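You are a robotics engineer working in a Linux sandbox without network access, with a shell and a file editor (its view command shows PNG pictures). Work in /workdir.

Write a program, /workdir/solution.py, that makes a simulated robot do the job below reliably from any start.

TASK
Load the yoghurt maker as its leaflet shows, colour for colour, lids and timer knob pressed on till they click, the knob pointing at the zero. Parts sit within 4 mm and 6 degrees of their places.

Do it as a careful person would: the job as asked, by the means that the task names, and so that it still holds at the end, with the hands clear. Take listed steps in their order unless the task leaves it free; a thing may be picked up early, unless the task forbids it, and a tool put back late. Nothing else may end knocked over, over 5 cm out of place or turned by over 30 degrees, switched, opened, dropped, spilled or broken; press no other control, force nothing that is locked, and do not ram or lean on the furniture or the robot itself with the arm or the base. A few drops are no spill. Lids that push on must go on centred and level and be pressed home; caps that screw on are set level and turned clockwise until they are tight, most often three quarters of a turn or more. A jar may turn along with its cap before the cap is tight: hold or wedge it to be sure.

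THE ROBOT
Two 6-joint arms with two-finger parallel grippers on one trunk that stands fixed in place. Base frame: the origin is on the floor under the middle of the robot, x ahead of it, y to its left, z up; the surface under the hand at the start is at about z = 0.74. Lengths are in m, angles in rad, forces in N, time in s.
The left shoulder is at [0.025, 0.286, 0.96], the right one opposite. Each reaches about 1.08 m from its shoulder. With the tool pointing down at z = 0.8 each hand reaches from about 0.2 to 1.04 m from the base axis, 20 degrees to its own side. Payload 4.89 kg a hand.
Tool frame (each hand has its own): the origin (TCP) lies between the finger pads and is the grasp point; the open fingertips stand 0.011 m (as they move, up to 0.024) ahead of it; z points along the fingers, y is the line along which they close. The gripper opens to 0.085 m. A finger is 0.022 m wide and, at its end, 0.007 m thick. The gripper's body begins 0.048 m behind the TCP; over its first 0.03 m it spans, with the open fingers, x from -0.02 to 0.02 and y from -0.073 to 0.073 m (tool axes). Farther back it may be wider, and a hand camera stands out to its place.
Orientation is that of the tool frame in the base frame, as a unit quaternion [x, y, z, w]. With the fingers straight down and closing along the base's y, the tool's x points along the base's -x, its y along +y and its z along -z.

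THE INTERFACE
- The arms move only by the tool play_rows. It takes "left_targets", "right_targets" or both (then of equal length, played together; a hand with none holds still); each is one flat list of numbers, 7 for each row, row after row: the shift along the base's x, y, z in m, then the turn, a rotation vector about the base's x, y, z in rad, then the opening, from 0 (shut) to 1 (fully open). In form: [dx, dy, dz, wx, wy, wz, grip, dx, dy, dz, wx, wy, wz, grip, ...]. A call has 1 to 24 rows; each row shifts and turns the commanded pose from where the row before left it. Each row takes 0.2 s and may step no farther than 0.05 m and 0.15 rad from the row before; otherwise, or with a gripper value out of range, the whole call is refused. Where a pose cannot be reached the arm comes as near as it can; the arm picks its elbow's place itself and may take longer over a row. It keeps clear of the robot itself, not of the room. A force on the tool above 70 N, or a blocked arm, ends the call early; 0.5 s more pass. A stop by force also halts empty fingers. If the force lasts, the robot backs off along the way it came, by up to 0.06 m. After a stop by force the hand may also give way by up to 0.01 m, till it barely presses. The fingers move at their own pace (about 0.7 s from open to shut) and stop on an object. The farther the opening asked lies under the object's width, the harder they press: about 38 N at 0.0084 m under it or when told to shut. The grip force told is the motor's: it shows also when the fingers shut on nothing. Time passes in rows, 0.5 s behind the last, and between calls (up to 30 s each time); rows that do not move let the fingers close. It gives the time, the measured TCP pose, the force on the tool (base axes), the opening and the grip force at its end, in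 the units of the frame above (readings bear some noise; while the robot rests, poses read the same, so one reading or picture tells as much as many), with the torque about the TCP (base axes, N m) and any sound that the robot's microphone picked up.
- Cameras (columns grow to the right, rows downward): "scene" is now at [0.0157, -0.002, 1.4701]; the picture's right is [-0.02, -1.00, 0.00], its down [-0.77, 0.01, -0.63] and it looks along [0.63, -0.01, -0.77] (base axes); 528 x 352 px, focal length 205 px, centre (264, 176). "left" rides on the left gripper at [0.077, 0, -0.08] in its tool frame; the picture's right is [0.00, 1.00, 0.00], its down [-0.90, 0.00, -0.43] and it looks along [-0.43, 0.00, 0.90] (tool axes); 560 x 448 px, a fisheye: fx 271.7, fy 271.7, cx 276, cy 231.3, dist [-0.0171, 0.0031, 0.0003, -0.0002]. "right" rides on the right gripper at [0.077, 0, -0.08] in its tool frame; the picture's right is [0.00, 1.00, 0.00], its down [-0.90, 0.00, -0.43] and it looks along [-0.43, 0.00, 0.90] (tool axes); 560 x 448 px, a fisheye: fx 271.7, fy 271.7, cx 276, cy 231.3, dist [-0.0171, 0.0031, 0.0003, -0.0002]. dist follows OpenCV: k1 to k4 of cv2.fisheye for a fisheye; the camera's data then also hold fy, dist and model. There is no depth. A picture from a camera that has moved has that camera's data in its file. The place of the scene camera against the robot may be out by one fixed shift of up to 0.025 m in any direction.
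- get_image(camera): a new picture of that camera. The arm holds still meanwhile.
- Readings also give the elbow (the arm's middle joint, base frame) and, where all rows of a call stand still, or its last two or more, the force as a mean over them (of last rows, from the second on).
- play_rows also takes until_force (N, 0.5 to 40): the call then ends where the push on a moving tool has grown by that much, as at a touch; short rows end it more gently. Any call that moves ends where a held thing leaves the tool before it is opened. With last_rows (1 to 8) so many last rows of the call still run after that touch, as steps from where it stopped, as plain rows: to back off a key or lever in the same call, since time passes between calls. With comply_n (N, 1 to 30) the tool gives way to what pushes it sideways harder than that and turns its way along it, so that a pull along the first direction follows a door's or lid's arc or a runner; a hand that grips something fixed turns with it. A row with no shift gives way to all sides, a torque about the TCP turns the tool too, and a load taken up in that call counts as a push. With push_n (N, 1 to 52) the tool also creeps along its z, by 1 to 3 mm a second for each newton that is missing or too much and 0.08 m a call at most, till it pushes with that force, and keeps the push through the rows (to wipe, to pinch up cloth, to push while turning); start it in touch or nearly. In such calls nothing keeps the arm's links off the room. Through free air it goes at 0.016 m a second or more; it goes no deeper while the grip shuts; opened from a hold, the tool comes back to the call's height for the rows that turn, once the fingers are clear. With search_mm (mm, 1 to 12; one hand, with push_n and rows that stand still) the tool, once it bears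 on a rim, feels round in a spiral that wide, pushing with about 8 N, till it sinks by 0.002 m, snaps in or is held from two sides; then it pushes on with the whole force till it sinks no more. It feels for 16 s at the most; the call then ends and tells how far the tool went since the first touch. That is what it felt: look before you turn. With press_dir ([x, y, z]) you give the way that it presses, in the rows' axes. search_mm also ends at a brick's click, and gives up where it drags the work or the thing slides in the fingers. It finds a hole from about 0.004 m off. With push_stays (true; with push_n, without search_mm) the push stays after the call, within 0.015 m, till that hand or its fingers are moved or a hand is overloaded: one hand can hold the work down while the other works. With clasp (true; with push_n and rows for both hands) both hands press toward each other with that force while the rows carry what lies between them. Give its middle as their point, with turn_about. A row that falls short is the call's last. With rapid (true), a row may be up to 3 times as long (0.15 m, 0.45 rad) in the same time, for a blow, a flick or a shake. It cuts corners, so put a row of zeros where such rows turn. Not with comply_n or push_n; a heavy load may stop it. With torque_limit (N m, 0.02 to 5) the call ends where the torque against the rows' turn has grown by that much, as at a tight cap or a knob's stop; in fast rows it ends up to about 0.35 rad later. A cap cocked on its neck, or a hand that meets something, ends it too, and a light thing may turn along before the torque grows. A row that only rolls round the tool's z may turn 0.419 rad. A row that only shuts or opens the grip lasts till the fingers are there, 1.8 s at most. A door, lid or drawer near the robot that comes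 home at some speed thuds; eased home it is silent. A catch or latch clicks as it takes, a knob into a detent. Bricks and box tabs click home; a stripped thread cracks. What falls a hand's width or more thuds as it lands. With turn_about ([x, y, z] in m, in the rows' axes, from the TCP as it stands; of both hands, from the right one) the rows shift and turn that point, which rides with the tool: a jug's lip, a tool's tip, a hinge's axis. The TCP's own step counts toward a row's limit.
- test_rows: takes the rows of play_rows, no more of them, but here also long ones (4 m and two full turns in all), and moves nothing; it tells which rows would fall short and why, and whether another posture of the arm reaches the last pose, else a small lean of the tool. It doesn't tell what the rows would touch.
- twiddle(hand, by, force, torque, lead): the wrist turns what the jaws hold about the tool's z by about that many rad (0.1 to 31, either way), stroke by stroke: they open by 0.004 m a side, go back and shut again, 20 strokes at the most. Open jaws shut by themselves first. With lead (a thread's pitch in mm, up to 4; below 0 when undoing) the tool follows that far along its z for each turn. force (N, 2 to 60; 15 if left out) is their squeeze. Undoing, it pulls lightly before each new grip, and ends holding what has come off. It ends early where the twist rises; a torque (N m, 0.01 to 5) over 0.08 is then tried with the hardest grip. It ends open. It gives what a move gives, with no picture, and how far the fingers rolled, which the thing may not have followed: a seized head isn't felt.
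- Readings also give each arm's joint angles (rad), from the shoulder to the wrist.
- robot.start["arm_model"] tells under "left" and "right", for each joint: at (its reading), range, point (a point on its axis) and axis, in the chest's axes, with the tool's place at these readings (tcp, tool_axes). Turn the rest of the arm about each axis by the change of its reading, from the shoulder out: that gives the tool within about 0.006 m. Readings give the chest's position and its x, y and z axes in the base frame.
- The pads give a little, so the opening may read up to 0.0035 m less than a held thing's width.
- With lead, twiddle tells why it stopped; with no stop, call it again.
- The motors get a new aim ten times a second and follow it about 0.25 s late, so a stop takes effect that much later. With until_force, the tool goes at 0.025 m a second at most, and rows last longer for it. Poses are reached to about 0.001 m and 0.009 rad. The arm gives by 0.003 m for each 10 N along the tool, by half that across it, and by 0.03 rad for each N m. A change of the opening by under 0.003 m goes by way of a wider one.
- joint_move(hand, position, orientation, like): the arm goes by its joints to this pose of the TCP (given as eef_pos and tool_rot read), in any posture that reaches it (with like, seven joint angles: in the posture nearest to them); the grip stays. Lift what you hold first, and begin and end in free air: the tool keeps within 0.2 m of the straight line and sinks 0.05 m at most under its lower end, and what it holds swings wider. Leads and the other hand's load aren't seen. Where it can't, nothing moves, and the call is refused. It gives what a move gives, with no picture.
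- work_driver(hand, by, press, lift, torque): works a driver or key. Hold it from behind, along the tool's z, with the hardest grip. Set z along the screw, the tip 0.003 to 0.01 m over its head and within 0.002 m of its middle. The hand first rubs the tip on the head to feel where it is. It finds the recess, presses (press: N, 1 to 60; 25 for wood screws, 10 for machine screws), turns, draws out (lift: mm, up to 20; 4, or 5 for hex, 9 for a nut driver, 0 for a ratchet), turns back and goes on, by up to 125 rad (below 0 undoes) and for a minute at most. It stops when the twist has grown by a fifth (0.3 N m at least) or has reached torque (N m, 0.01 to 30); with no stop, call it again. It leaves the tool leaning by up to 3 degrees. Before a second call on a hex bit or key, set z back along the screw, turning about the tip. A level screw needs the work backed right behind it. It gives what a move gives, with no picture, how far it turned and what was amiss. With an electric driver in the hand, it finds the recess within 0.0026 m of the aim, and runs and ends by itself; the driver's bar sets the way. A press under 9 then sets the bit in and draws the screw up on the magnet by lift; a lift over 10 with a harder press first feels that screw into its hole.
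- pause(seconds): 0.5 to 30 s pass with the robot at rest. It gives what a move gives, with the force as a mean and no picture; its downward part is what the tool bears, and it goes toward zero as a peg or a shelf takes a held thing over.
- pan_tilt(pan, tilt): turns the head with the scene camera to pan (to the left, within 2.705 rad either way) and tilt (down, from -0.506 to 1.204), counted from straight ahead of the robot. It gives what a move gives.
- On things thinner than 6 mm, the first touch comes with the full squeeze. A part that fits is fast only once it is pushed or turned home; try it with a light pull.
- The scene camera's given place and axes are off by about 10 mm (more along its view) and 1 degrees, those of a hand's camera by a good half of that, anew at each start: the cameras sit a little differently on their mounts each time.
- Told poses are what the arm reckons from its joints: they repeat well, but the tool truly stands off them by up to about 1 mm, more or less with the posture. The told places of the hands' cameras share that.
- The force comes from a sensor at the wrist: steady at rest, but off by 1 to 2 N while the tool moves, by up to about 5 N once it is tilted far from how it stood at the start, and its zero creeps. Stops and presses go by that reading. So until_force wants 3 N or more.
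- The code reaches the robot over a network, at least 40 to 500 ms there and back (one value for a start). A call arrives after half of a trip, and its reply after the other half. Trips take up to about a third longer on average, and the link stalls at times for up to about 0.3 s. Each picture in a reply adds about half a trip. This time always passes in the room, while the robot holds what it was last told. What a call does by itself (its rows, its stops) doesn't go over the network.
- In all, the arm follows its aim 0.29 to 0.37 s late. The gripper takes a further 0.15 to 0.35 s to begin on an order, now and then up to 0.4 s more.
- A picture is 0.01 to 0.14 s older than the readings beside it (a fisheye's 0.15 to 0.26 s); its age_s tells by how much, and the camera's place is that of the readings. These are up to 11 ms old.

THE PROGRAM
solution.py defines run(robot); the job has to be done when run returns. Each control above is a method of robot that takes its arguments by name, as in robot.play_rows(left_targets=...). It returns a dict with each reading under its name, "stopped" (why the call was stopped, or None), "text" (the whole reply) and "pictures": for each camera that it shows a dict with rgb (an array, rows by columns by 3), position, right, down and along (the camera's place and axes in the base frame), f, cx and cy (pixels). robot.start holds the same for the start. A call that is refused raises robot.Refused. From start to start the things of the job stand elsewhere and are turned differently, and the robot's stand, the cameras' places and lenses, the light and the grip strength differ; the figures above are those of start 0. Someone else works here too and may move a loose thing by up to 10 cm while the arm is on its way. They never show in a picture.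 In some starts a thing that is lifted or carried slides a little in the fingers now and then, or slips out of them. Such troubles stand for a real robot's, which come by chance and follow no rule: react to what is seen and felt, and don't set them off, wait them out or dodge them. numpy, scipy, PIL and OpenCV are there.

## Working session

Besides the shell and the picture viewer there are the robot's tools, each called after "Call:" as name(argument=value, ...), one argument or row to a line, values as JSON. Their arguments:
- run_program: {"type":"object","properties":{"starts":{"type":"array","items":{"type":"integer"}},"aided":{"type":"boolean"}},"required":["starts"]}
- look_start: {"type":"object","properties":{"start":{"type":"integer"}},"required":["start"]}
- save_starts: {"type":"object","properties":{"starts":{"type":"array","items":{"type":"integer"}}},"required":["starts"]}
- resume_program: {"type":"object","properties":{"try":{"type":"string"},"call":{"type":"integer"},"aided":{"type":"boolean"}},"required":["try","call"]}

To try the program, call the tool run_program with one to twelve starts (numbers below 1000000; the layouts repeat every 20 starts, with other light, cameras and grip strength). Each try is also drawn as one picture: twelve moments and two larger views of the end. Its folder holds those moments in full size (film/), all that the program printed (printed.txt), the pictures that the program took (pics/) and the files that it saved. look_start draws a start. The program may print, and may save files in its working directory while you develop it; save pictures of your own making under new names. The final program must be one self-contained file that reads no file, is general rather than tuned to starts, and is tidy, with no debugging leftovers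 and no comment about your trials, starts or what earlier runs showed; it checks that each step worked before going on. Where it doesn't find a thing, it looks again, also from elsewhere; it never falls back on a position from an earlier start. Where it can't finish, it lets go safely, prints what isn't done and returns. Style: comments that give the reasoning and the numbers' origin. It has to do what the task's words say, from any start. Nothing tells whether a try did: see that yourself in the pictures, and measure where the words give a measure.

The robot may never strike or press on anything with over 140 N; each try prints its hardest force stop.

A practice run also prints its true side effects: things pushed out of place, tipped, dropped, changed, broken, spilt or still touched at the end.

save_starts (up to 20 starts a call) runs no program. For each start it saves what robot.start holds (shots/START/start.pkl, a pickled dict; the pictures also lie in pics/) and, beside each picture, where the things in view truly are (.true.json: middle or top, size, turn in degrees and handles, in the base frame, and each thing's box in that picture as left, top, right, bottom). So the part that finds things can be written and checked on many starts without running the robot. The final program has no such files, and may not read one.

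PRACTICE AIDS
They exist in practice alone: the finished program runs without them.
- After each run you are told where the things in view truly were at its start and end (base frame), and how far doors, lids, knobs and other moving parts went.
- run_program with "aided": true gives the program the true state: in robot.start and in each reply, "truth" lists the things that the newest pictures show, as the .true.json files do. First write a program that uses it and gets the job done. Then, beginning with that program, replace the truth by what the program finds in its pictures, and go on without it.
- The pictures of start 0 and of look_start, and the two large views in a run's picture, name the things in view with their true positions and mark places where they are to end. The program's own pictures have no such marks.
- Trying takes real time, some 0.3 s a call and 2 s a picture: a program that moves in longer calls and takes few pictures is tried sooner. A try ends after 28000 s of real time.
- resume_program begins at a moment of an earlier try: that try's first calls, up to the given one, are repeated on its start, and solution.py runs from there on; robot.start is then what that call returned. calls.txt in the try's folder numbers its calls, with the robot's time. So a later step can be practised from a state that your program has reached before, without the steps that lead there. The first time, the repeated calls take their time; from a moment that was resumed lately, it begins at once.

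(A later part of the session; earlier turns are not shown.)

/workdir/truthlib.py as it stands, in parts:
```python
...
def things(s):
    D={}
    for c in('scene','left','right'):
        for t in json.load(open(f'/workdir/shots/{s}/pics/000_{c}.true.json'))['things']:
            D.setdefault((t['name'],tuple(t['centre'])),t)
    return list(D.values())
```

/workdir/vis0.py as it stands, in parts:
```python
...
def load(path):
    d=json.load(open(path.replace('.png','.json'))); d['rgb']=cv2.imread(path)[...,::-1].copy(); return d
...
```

View /workdir/v/a.png

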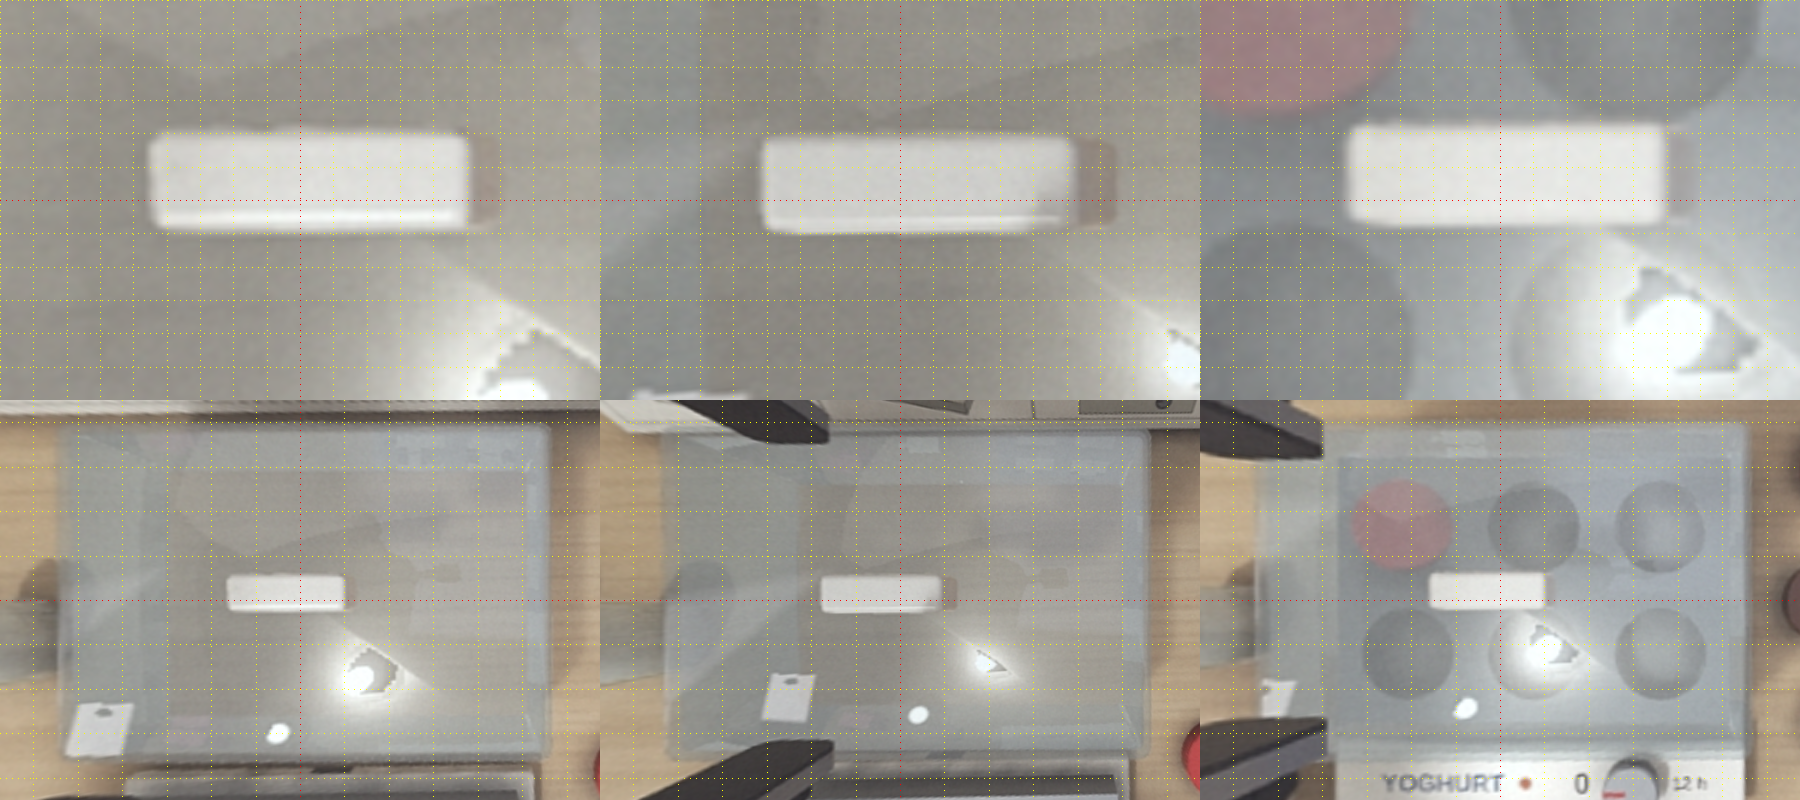

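```bash
cd /workdir; ls; cat vis0.py; cat ba0.py; cat lib0.py; cat truthlib.py; cat mont.py
```

```text
ba0.py
lib0.py
m1.py
m2.py
m3.py
mont.py
pics
runs
shots
solution.py
start0
truthlib.py
v
vis0.py
import numpy as np, cv2, json, glob
from scipy.spatial.transform import Rotation as Rot
from scipy.ndimage import map_coordinates
from scipy.optimize import least_squares
def load(path):
    d=json.load(open(path.replace('.png','.json'))); d['rgb']=cv2.imread(path)[...,::-1].copy(); return d
class View:
    def __init__(s,d,mount=np.zeros(6)):
        s.d=d; s.rgb=d['rgb']; s.p0=np.array(d['position'],float)
        s.A0=Rot.from_matrix(np.array([d['right'],d['down'],d['along']],float).T).as_matrix()
        s.f=np.array([d['f'],d.get('fy',d['f'])]); s.c=np.array([d['cx'],d['cy']]); s.k=d.get('dist')
        s.lab=cv2.cvtColor(cv2.GaussianBlur(s.rgb.astype(np.float32)/255,(0,0),0.7),cv2.COLOR_RGB2Lab)
        s.set(mount)
    def set(s,m):
        s.p=s.p0+s.A0@m[:3]; s.A=s.A0@Rot.from_rotvec(m[3:6]).as_matrix()
    def project(s,P):
        q=(P-s.p)@s.A; r=np.hypot(q[...,0],q[...,1])+1e-12
        if s.k is None: return q[...,:2]/np.maximum(q[...,2:],1e-6)*s.f+s.c
        t=np.arctan2(r,q[...,2]); k=s.k; t2=t*t
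        return q[...,:2]*(t*(1+t2*(k[0]+t2*(k[1]+t2*(k[2]+t2*k[3]))))/r)[...,None]*s.f+s.c
    def rays(s,uv):
        x=(uv-s.c)/s.f
        if s.k is None: q=np.concatenate([x,np.ones_like(x[...,:1])],-1)
        else:
            td=np.linalg.norm(x,axis=-1)+1e-12; t=td; k=s.k
            for _ in range(5): t2=t*t; t=td/(1+t2*(k[0]+t2*(k[1]+t2*(k[2]+t2*k[3]))))
            q=np.concatenate([x*(np.sin(t)/td)[...,None],np.cos(t)[...,None]],-1)
        return q@s.A.T
    def onplane(s,uv,z):
        r=s.rays(uv); return s.p+r*((z-s.p[2])/r[...,2])[...,None]
    def ortho(s,c,a,z,half,res,img=None):
        xs=np.arange(-half[0],half[0],res); ys=np.arange(half[1],-half[1],-res)
        X,Y=np.meshgrid(xs,ys)
        P=np.stack([c[0]+X*np.cos(a)-Y*np.sin(a),c[1]+X*np.sin(a)+Y*np.cos(a),X*0+z],-1)
        uv=s.project(P).astype(np.float32)
        return cv2.remap(s.rgb if img is None else img,uv[...,0],uv[...,1],cv2.INTER_CUBIC)
def edges(v,P,N,reach,w=(1,1.5,1.5)):
    """image positions of strongest edge across the contour"""
    uv=v.project(P); T=np.cross(N,[0,0,1.]); t=v.project(P+T*1e-4)-uv; t/=np.linalg.norm(t,axis=1)[:,None]
    n=np.stack([t[:,1],-t[:,0]],1); n*=np.sign(((v.project(P+N*1e-4)-uv)*n).sum(1))[:,None]
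    s=np.arange(-reach-0.75,reach+0.76,0.25)
    prof=0
    for o in (-1,0,1):
        q=uv[:,None]+n[:,None]*s[None,:,None]+t[:,None]*o
        prof=prof+np.stack([map_coordinates(v.lab[...,c],[q[...,1],q[...,0]],order=1) for c in range(3)],-1)/3
    g=np.linalg.norm((prof[:,4:]-prof[:,:-4])*w,axis=-1); s=s[2:-2]
    i=g.argmax(1); ok=(i>0)&(i<len(s)-1); i=np.clip(i,1,len(s)-2); r=np.arange(len(i))
    a,b,c=g[r,i-1],g[r,i],g[r,i+1]; off=s[i]+0.25*0.5*(a-c)/(a-2*b+c-1e-9)
    h,wd=v.rgb.shape[:2]; ok&=(uv[:,0]>4)&(uv[:,0]<wd-5)&(uv[:,1]>4)&(uv[:,1]<h-5)
    return uv+n*off[:,None],n,np.where(ok,b,0)
from vis0 import *
import sys
th=np.linspace(0,2*np.pi,48,endpoint=False); U=np.stack([np.cos(th),np.sin(th),0*th],1)
def model(g):
    x,y,a,z,px,py,r=g; R=Rot.from_euler('z',a).as_matrix()
    C=np.array([[i*px,j*py/2,0] for i in(-1,0,1) for j in(-1,1)])
    return ((C[:,None]+U*r).reshape(-1,3)@R.T+[x,y,z]),np.tile(U,(6,1))@R.T
for h in('right','left'):
    fs=sorted(glob.glob(f'runs/005_start3/pics/*_{h}.png'))[1:12]
    V=[View(load(f)) for f in fs]
    x=np.r_[np.zeros(6),0.6+.025*.707,0.006+.025*.707,-np.pi/4,0.782,.074,.074,.026]
    for reach in(7,5,3,2,2):
        P,N=model(x[6:]); E=[]
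        for v in V: v.set(x[:6]); E.append(edges(v,P,N,reach))
        def res(x,each=False):
            P,N=model(x[6:]); o=[]
            for v,(uv,n,g) in zip(V,E):
                v.set(x[:6]); o.append(((v.project(P)-uv)*n).sum(1)*np.clip(g/4,0,1))
            return o if each else np.concatenate(o+[x[:3]/0.01,x[3:6]/0.02])
        S=least_squares(res,x,loss='soft_l1',f_scale=0.3,x_scale=0.001); x=S.x
    print(h,'mount',np.round(x[:6]*1000,2),'maker',np.round(x[6:],5),np.degrees(x[8]))
    print([round(float(np.median(np.abs(o))),2) for o in res(x,True)])
    np.save(f'v/mount3_{h}.npy',x)
    # per-view pose of the pattern
    for v,(uv,n,g) in zip(V,E):
        def r1(d):
            P,N=model(x[6:]+np.r_[d,0,0,0]); return ((v.project(P)-uv)*n).sum(1)*np.clip(g/4,0,1)
        s=least_squares(r1,np.zeros(4),loss='soft_l1',f_scale=0.3,x_scale=.001); print('   ',np.round(s.x*1000,2),round(float(np.median(np.abs(s.fun))),2))
import numpy as np, pickle, json
from scipy.spatial.transform import Rotation as Rot
def down(yaw, tilt=0.0):
    R0=np.diag([-1.,1.,-1.])
    return Rot.from_euler('z',yaw).as_matrix()@Rot.from_euler('y',-tilt).as_matrix()@R0
CAM=np.array([0.077,0,-0.08])
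class Arms:
    def __init__(s,robot):
        s.r=robot; s.last=robot.start; s.grip={h:(1.0 if s.last[h+'_finger_gap']>0.08 else 0.0) for h in('left','right')}; s.yt={}; s.cmd={}
        for h in s.grip:
            s.cmd[h]=s.pose(h)
            R=s.pose(h)[1]; y=R[:,1]; yaw=np.arctan2(-y[0],y[1]); z=R[:,2]
            s.yt[h]=np.array([yaw,np.arctan2(z[0]*np.cos(yaw)+z[1]*np.sin(yaw),-z[2])])
    def pose(s,h):
        return np.array(s.last[h+'_eef_pos']),Rot.from_quat(s.last[h+'_tool_rot']).as_matrix()
    def play(s,h,rows,**kw):
        s.last=s.r.play_rows(**{h+'_targets':[float(x) for r in rows for x in r]},**kw)
        p,R=s.cmd[h]
        for r in rows: p=p+r[:3]; R=Rot.from_rotvec(r[3:6]).as_matrix()@R
        s.cmd[h]=(p,R)
        if s.last['stopped'] or 'push_n' in kw or 'comply_n' in kw: s.cmd[h]=s.pose(h)
        return s.last
    def say(s,h,tag):
        r=s.last; extra=[l for l in r['text'].split('\n') if not l.startswith(('left_','right_','chest','head','time','left joints','right joints'))]
        print(tag,r[h+'_eef_pos'],'F',r[h+'_wrist_force'],'T',r[h+'_wrist_torque'],'gap',r[h+'_finger_gap'],r[h+'_grasp_force'],extra)
    def move(s,h,p,yaw=None,tilt=None,grip=None,step=0.04,turn=0.13,quiet=False,**kw):
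        p0,R0=s.cmd[h]
        if grip is not None: s.grip[h]=grip
        a0=s.yt[h]; a1=np.array([a0[0] if yaw is None else yaw,a0[1] if tilt is None else tilt])
        d=np.array(p)-p0
        e0=Rot.from_matrix(R0@down(*a0).T).as_rotvec(); n=max(1,int(np.ceil(max(np.linalg.norm(d)/step,(np.linalg.norm(a1-a0)+np.linalg.norm(e0))/turn))))
        rows=[];Rp=R0
        for i in range(n):
            R=Rot.from_rotvec(e0*(1-(i+1)/n)).as_matrix()@down(*(a0+(a1-a0)*(i+1)/n)); rows.append(list(d/n)+list(Rot.from_matrix(R@Rp.T).as_rotvec())+[s.grip[h]]); Rp=R
        s.yt[h]=a1
        for i in range(0,n,24):
            r=s.play(h,rows[i:i+24],**kw)
            if r['stopped']: break
        p1,R1=s.pose(h)
        if not quiet: s.say(h,f'move err {np.round((p1-p)*1000,1)} rot {np.round(1000*Rot.from_matrix(R@R1.T).as_rotvec())}')
        return r
    def setgrip(s,h,g):
        s.grip[h]=g; s.play(h,[[0,0,0,0,0,0,g]]); s.say(h,'grip')
    def pic(s,c):
        return s.r.get_image(camera=c)
import json,pickle,numpy as np
def things(s):
    D={}
    for c in('scene','left','right'):
        for t in json.load(open(f'/workdir/shots/{s}/pics/000_{c}.true.json'))['things']:
            D.setdefault((t['name'],tuple(t['centre'])),t)
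    return list(D.values())
import sys,cv2,numpy as np
def mont(files,out,cols=2,scale=1.0):
    ims=[cv2.imread(f) if isinstance(f,str) else f for f in files]
    ims=[cv2.resize(i,None,fx=scale,fy=scale,interpolation=cv2.INTER_CUBIC) for i in ims]
    h=max(i.shape[0] for i in ims);w=max(i.shape[1] for i in ims)
    rows=(len(ims)+cols-1)//cols
    M=np.zeros((rows*h,cols*w,3),np.uint8)
    for k,i in enumerate(ims):
        M[(k//cols)*h:(k//cols)*h+i.shape[0],(k%cols)*w:(k%cols)*w+i.shape[1]]=i
    cv2.imwrite(out,M)
if __name__=='__main__':
    mont(sys.argv[4:],sys.argv[1],int(sys.argv[2]),float(sys.argv[3]))
```

View /workdir/start0/pics/000_scene.png

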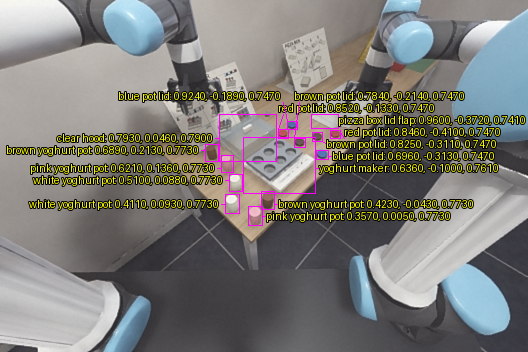

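```bash
cd /workdir; cat solution.py; ls runs; ls runs/005_start3/pics | head -80; python3 -c "
import pickle
d=pickle.load(open('shots/0/start.pkl','rb'))
print(d.keys()); print(d['arm_model']); print({k:(v if k!='rgb' else v.shape) for k,v in d['pictures']['left'].items()})
"; cat shots/0/pics/000_scene.true.json | head -c 1500
```

```text
import numpy as np, pickle, json
from scipy.spatial.transform import Rotation as Rot
def down(yaw, tilt=0.0):
    R0=np.diag([-1.,1.,-1.])
    return Rot.from_euler('z',yaw).as_matrix()@Rot.from_euler('y',-tilt).as_matrix()@R0
CAM=np.array([0.077,0,-0.08])
class Arms:
    def __init__(s,robot):
        s.r=robot; s.last=robot.start; s.grip={h:(1.0 if s.last[h+'_finger_gap']>0.08 else 0.0) for h in('left','right')}; s.yt={}; s.cmd={}
        for h in s.grip:
            s.cmd[h]=s.pose(h)
            R=s.pose(h)[1]; y=R[:,1]; yaw=np.arctan2(-y[0],y[1]); z=R[:,2]
            s.yt[h]=np.array([yaw,np.arctan2(z[0]*np.cos(yaw)+z[1]*np.sin(yaw),-z[2])])
    def pose(s,h):
        return np.array(s.last[h+'_eef_pos']),Rot.from_quat(s.last[h+'_tool_rot']).as_matrix()
    def play(s,h,rows,**kw):
        s.last=s.r.play_rows(**{h+'_targets':[float(x) for r in rows for x in r]},**kw)
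        p,R=s.cmd[h]
        for r in rows: p=p+r[:3]; R=Rot.from_rotvec(r[3:6]).as_matrix()@R
        s.cmd[h]=(p,R)
        if s.last['stopped'] or 'push_n' in kw or 'comply_n' in kw: s.cmd[h]=s.pose(h)
        return s.last
    def say(s,h,tag):
        r=s.last; extra=[l for l in r['text'].split('\n') if not l.startswith(('left_','right_','chest','head','time','left joints','right joints'))]
        print(tag,r[h+'_eef_pos'],'F',r[h+'_wrist_force'],'T',r[h+'_wrist_torque'],'gap',r[h+'_finger_gap'],r[h+'_grasp_force'],extra)
    def move(s,h,p,yaw=None,tilt=None,grip=None,step=0.04,turn=0.13,quiet=False,**kw):
        p0,R0=s.cmd[h]
        if grip is not None: s.grip[h]=grip
        a0=s.yt[h]; a1=np.array([a0[0] if yaw is None else yaw,a0[1] if tilt is None else tilt])
        d=np.array(p)-p0
        e0=Rot.from_matrix(R0@down(*a0).T).as_rotvec(); n=max(1,int(np.ceil(max(np.linalg.norm(d)/step,(np.linalg.norm(a1-a0)+np.linalg.norm(e0))/turn))))
        rows=[];Rp=R0
        for i in range(n):
            R=Rot.from_rotvec(e0*(1-(i+1)/n)).as_matrix()@down(*(a0+(a1-a0)*(i+1)/n)); rows.append(list(d/n)+list(Rot.from_matrix(R@Rp.T).as_rotvec())+[s.grip[h]]); Rp=R
        s.yt[h]=a1
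        for i in range(0,n,24):
            r=s.play(h,rows[i:i+24],**kw)
            if r['stopped']: break
        p1,R1=s.pose(h)
        if not quiet: s.say(h,f'move err {np.round((p1-p)*1000,1)} rot {np.round(1000*Rot.from_matrix(R@R1.T).as_rotvec())}')
        return r
    def setgrip(s,h,g):
        s.grip[h]=g; s.play(h,[[0,0,0,0,0,0,g]]); s.say(h,'grip')
    def pic(s,c):
        return s.r.get_image(camera=c)
def run(robot):
    A=Arms(robot); q=dict(quiet=True)
    A.move('right',[0.55,-0.17,1.05],0,**q)
    h='left'
    # the left camera looks at the right hand from the side and from the front
    R=down(-np.pi/2,1.2); A.move(h,[0.55,0.25,1.08],-np.pi/2,1.2,**q); A.move(h,[0.55,-0.0,1.13],**q); A.pic(h)
    A.move('right',[0.55,-0.17,1.05],np.pi/2,**q); A.pic(h); A.setgrip('right',0.8); A.pic(h); A.setgrip('right',0.55); A.pic(h)
    A.move(h,[0.4,0.4,1.1],0,0,**q)
    h='right'; w=np.array([0.506,-0.006,0.82])
    A.move(h,w+[0,0,0.1],0,grip=0,**q); A.move(h,w)
    for mode in (0,1,2):
        A.move(h,w-[0,0,0.03],step=0.003,until_force=4)
        for f in ((10,22,34) if mode<2 else (25,)): A.play(h,[[0]*7]*4,push_n=f); A.say(h,f'press {f}')
        if mode==1: A.setgrip(h,0.1)
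        else: A.play(h,[[0]*7]*2); A.say(h,'still')
        A.move(h,w+[0,0,0.02]); A.cmd[h]=A.pose(h); A.move(h,w,grip=0)
    A.move(h,w+[0,0,0.1],**q)
002_start1
003_start18
004_start16
005_start3
006_start18
007_start38
008_start18
000_left.json
000_left.png
000_right.json
000_right.png
000_scene.json
000_scene.png
003_right.json
003_right.png
006_right.json
006_right.png
008_right.json
008_right.png
011_right.json
011_right.png
013_right.json
013_right.png
016_right.json
016_right.png
018_right.json
018_right.png
021_right.json
021_right.png
023_right.json
023_right.png
026_right.json
026_right.png
028_right.json
028_right.png
029_right.json
029_right.png
031_right.json
031_right.png
034_right.json
034_right.png
066_left.json
066_left.png
068_left.json
068_left.png
070_left.json
070_left.png
073_left.json
073_left.png
075_left.json
075_left.png
078_left.json
078_left.png
080_left.json
080_left.png
083_left.json
083_left.png
085_left.json
085_left.png
088_left.json
088_left.png
090_left.json
090_left.png
091_left.json
091_left.png
093_left.json
093_left.png
097_scene.json
097_scene.png
dict_keys(['stopped', 'text', 'time', 'left_eef_pos', 'left_tool_rot', 'left_wrist_force', 'left_wrist_torque', 'left_finger_gap', 'left_grasp_force', 'left_joint angles', 'left_elbow', 'right_eef_pos', 'right_tool_rot', 'right_wrist_force', 'right_wrist_torque', 'right_finger_gap', 'right_grasp_force', 'right_joint angles', 'right_elbow', 'chest position', 'chest axes', 'head pan, tilt', 'pictures', 'arm_model'])
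{'left': {'at': [0.25464, 0.0918, 0.0, 1.59418, 1.68302, 1.57464, 0.25307], 'range': [[-2.96706, 2.96706], [-1.65806, 1.95477], [0.0, 0.0], [0.03491, 2.86234], [-1.15192, 4.76475], [-2.96706, 2.96706], [-3.05433, 3.05433]], 'point': [[0.06, 0.42, 0.0], [0.0253, 0.2864, 0.0], [0.0253, 0.2864, 0.0], [0.0959, 0.4034, 0.4232], [0.4728, 0.3053, 0.3782], [0.4408, 0.1824, 0.3782], [0.5374, 0.1577, 0.2779]], 'axis': [[0.0, 0.0, -1.0], [0.2518, 0.9678, 0.0], [0.0, 0.0, 0.0], [0.2518, 0.9678, 0.0], [-0.2518, -0.9678, 0.0], [0.9678, -0.2518, -0.0029], [0.0019, -0.0044, 1.0]], 'slides': [False, False, False, False, False, False, False], 'tcp': [0.5371, 0.1583, 0.1359], 'tool_axes': [[-1.0, 0.0015, 0.0019], [0.0016, 1.0, 0.0044], [-0.0019, 0.0044, -1.0]]}, 'right': {'at': [-0.14853, 0.19024, 0.0, 1.62403, 1.81567, 1.57045, -0.14853], 'range': [[-2.96706, 2.96706], [-1.65806, 1.95477], [0.0, 0.0], [0.03491, 2.86234], [-1.15192, 4.76475], [-2.96706, 2.96706], [-3.05433, 3.05433]], 'point': [[0.06, -0.42, 0.0], [0.0804, -0.2835, 0.0], [0.0804, -0.2835, 0.0], [0.1405, -0.425, 0.4173], [0.5168, -0.4813, 0.3228], [0.5356, -0.3557, 0.3228], [0.6346, -0.3705, 0.2229]], 'axis': [[0.0, 0.0, 1.0], [0.148, 0.989, 0.0], [0.0, 0.0, 0.0], [0.148, 0.989, 0.0], [-0.148, -0.989, 0.0], [-0.989, 0.148, -0.0014], [0.0014, 0.0001, -1.0]], 'slides': [False, False, False, False, False, False, False], 'tcp': [0.6348, -0.3705, 0.0809], 'tool_axes': [[-1.0, 0.0001, -0.0014], [0.0001, 1.0, 0.0001], [0.0014, 0.0001, -1.0]]}}
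{'position': array([0.4604, 0.1587, 1.1769]), 'right': array([0.0023, 1.    , 0.0049]), 'down': array([ 0.9038, -0.0041,  0.428 ]), 'along': array([ 0.428 ,  0.0034, -0.9038]), 'f': 271.7, 'cx': 276.0, 'cy': 231.3, 'fy': 271.7, 'dist': array([-0.0171,  0.0031,  0.0003, -0.0002]), 'model': 'fisheye', 'age_s': 0.227, 'rgb': (448, 560, 3)}
{"time_s": 0.0, "things": [{"name": "pink yoghurt pot", "centre": [0.357, 0.005, 0.773], "size": [0.05, 0.05, 0.066], "yaw": 143.0, "tilt": 0, "foot_top_z": [0.74, 0.806], "box": [248, 206, 262, 225]}, {"name": "brown yoghurt pot", "centre": [0.423, -0.043, 0.773], "size": [0.05, 0.05, 0.066], "yaw": -8.0, "tilt": 0, "foot_top_z": [0.74, 0.806], "box": [261, 191, 274, 209]}, {"name": "white yoghurt pot", "centre": [0.411, 0.093, 0.773], "size": [0.05, 0.05, 0.066], "yaw": -43.0, "tilt": 0, "foot_top_z": [0.74, 0.806], "box": [225, 194, 239, 213]}, {"name": "pink yoghurt pot", "centre": [0.621, 0.136, 0.773], "size": [0.05, 0.05, 0.066], "yaw": 67.0, "tilt": 0, "foot_top_z": [0.74, 0.806], "box": [221, 155, 233, 172]}, {"name": "brown yoghurt pot", "centre": [0.689, 0.213, 0.773], "size": [0.05, 0.05, 0.066], "yaw": 54.0, "tilt": 0, "foot_top_z": [0.74, 0.806], "box": [205, 144, 218, 161]}, {"name": "white yoghurt pot", "centre": [0.51, 0.088, 0.773], "size": [0.05, 0.05, 0.066], "yaw": 42.0, "tilt": 0, "foot_top_z": [0.74, 0.806], "box": [229, 174, 242, 191]}, {"name": "clear hood", "centre": [0.793, 0.046, 0.79], "size": [0.232, 0.16, 0.1], "yaw": 133.0, "tilt": 0, "foot_top_z": [0.74, 0.84], "box": [219, 114, 276, 161]}, {"name": "red pot lid", "centre": [0.852, -0.133, 0.747], "size": [0.052, 0.052, 0.014], "yaw": -34.0, "tilt": 0, "foot_top_z": [0.74, 0.754], "box": [278, 129, 288, 138]}, {"name": "brown pot lid", "centre": [0.825, -0.311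, 0.747], "size": [0.052, 0.052, 0
```

```bash
cd /workdir; python3 mont.py v/a.png 3 1 shots/0/pics/000_scene.png shots/0/pics/000_left.png shots/0/pics/000_right.png shots/18/pics/000_scene.png shots/18/pics/000_left.png shots/18/pics/000_right.png shots/16/pics/000_scene.png shots/16/pics/000_left.png shots/16/pics/000_right.png
```

```text
(no output)
```

View /workdir/v/a.png

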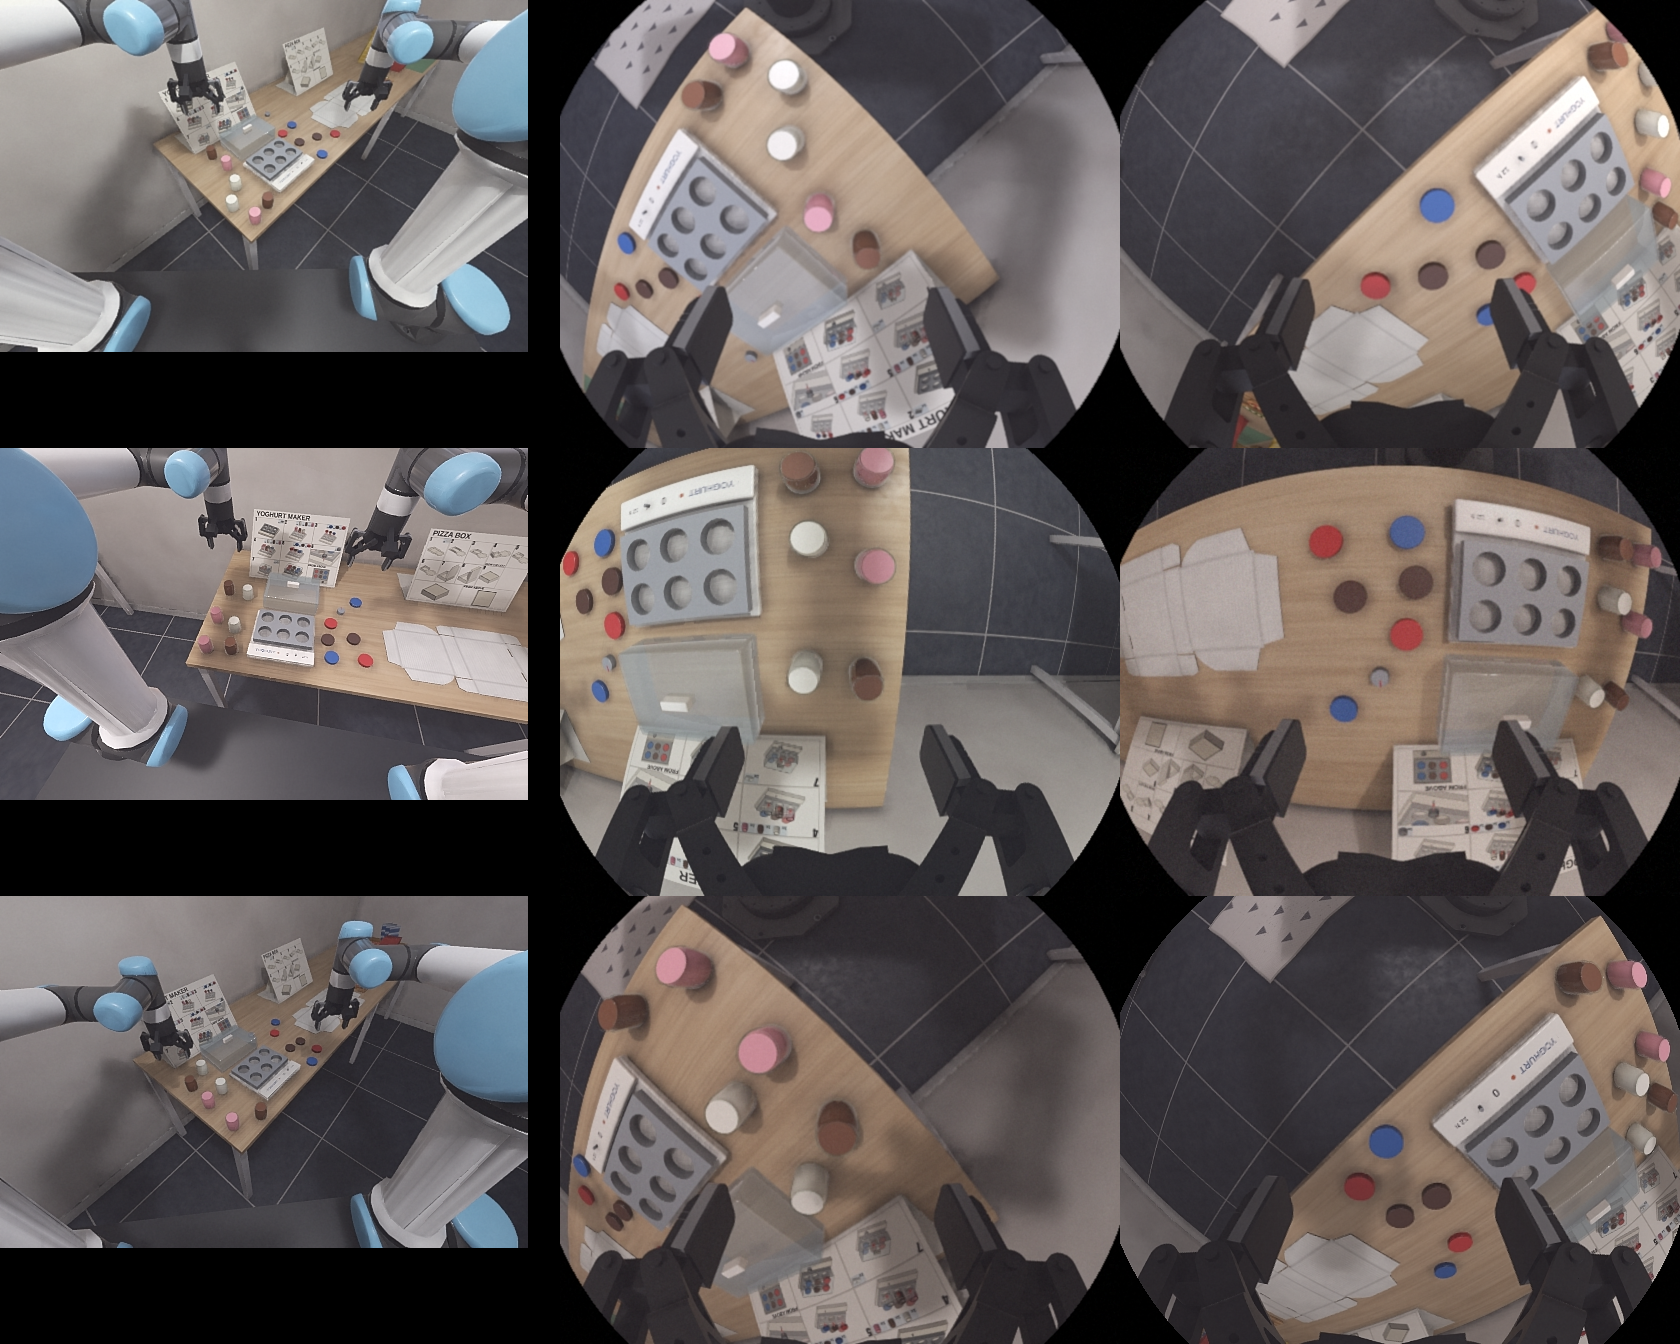

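```bash
cd /workdir; cat > st.py <<'E'
from truthlib import *
import collections
names=collections.Counter()
for s in range(20):
    T=[]; 
    for k in (s,s+20,s+40): T.append(things(k))
    for t in T[0]: names[t['name']]+=1
print(names)
for s in range(60):
    T=things(s); d=pickle.load(open(f'shots/{s}/start.pkl','rb'))
    m=[t for t in T if t['name']=='yoghurt maker'][0]; a=np.radians(m['yaw']); ex=np.array([np.cos(a),np.sin(a)]); ey=np.array([-ex[1],ex[0]])
    o=np.array(m['centre'][:2])+0.027*ey
    f=lambda t:np.round([(np.array(t['centre'][:2])-o)@ex,(np.array(t['centre'][:2])-o)@ey],3).tolist()
    if s<24: print(s,np.round(o,3),m['yaw'],[(t['name'][:14],f(t),t['yaw']) for t in T if 'knob' in t['name'] or 'hood' in t['name']],d['left_eef_pos'],d['right_eef_pos'],d['chest position'])
T=things(18)
for t in T:
    if 'pot' not in t['name']: print({k:v for k,v in t.items() if k!='box'})
E
python3 st.py
```

```text
Counter({'pink yoghurt pot': 40, 'brown yoghurt pot': 40, 'white yoghurt pot': 40, 'red pot lid': 40, 'brown pot lid': 40, 'blue pot lid': 40, 'clear hood': 20, 'timer knob': 19, 'yoghurt maker': 19, 'yoghurt maker leaflet': 12, 'pizza box lid flap': 6, 'pizza box left lid wing': 1})
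0 [ 0.655 -0.081] -45.0 [('clear hood', [0.008, 0.187], 133.0), ('timer knob', [0.243, 0.278], -150.0)] [0.537, 0.1582, 1.0958] [0.6347, -0.3705, 1.0409] [0.0, -0.0001, 0.96]
1 [0.655 0.061] -45.0 [('clear hood', [-0.001, 0.198], -50.0), ('timer knob', [0.165, 0.185], 22.0)] [0.5429, 0.2861, 1.02] [0.5455, -0.1271, 1.0592] [0.0002, -0.0001, 0.9599]
2 [ 0.655 -0.081] -45.0 [('clear hood', [-0.037, 0.197], -53.0), ('timer knob', [0.137, 0.154], 2.0)] [0.5899, 0.1802, 1.0278] [0.5968, -0.3334, 1.0601] [-0.0001, 0.0, 0.96]
3 [0.619 0.025] -45.0 [('clear hood', [0.013, 0.199], 142.0), ('timer knob', [0.206, 0.212], 69.0)] [0.5027, 0.3204, 1.0604] [0.6566, -0.2531, 1.0849] [0.0, 0.0001, 0.96]
4 [ 0.655 -0.01 ] -45.0 [('clear hood', [0.008, 0.199], 137.0), ('timer knob', [0.295, 0.197], -138.0)] [0.6929, 0.3981, 1.0084] [0.5369, -0.1609, 1.0235] [-0.0001, -0.0001, 0.9599]Traceback (most recent call last):
  File "/workdir/st.py", line 11, in <module>
    m=[t for t in T if t['name']=='yoghurt maker'][0]; a=np.radians(m['yaw']); ex=np.array([np.cos(a),np.sin(a)]); ey=np.array([-ex[1],ex[0]])
      ~~~~~~~~~~~~~~~~~~~~~~~~~~~~~~~~~~~~~~~~~~~~^^^
IndexError: list index out of range
```

```bash
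cd /workdir; cat > st.py <<'E'
from truthlib import *
import collections
for s in range(20):
    T=things(s)+things(s+20)+things(s+40); d=pickle.load(open(f'shots/{s}/start.pkl','rb'))
    mm=[t for t in T if t['name']=='yoghurt maker']
    if not mm: print(s,'no maker');continue
    m=mm[0]; a=np.radians(m['yaw']); ex=np.array([np.cos(a),np.sin(a)]); ey=np.array([-ex[1],ex[0]])
    o=np.array(m['centre'][:2])+0.027*ey
    f=lambda t:np.round([(np.array(t['centre'][:2])-o)@ex,(np.array(t['centre'][:2])-o)@ey],3).tolist()
    D={t['name']:t for t in T}
    print(s,np.round(o,3),m['yaw'],[(n[:14],f(t),t['yaw']) for n,t in D.items() if 'pot' not in n and n!='yoghurt maker'],d['left_eef_pos'][2],d['right_eef_pos'][2])
for t in things(18):
    if 'pot' not in t['name']: print({k:v for k,v in t.items() if k!='box'})
E
python3 st.py; python3 mont.py v/a.png 3 1 shots/5/pics/000_scene.png shots/5/pics/000_left.png shots/5/pics/000_right.png shots/25/pics/000_scene.png shots/25/pics/000_left.png shots/25/pics/000_right.png
```

```text
Traceback (most recent call last):
  File "/workdir/st.py", line 11, in <module>
    print(s,np.round(o,3),m['yaw'],[(n[:14],f(t),t['yaw']) for n,t in D.items() if 'pot' not in n and n!='yoghurt maker'],d['left_eef_pos'][2],d['right_eef_pos'][2])
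                                                 ~^^^^^^^
KeyError: 'yaw'
```

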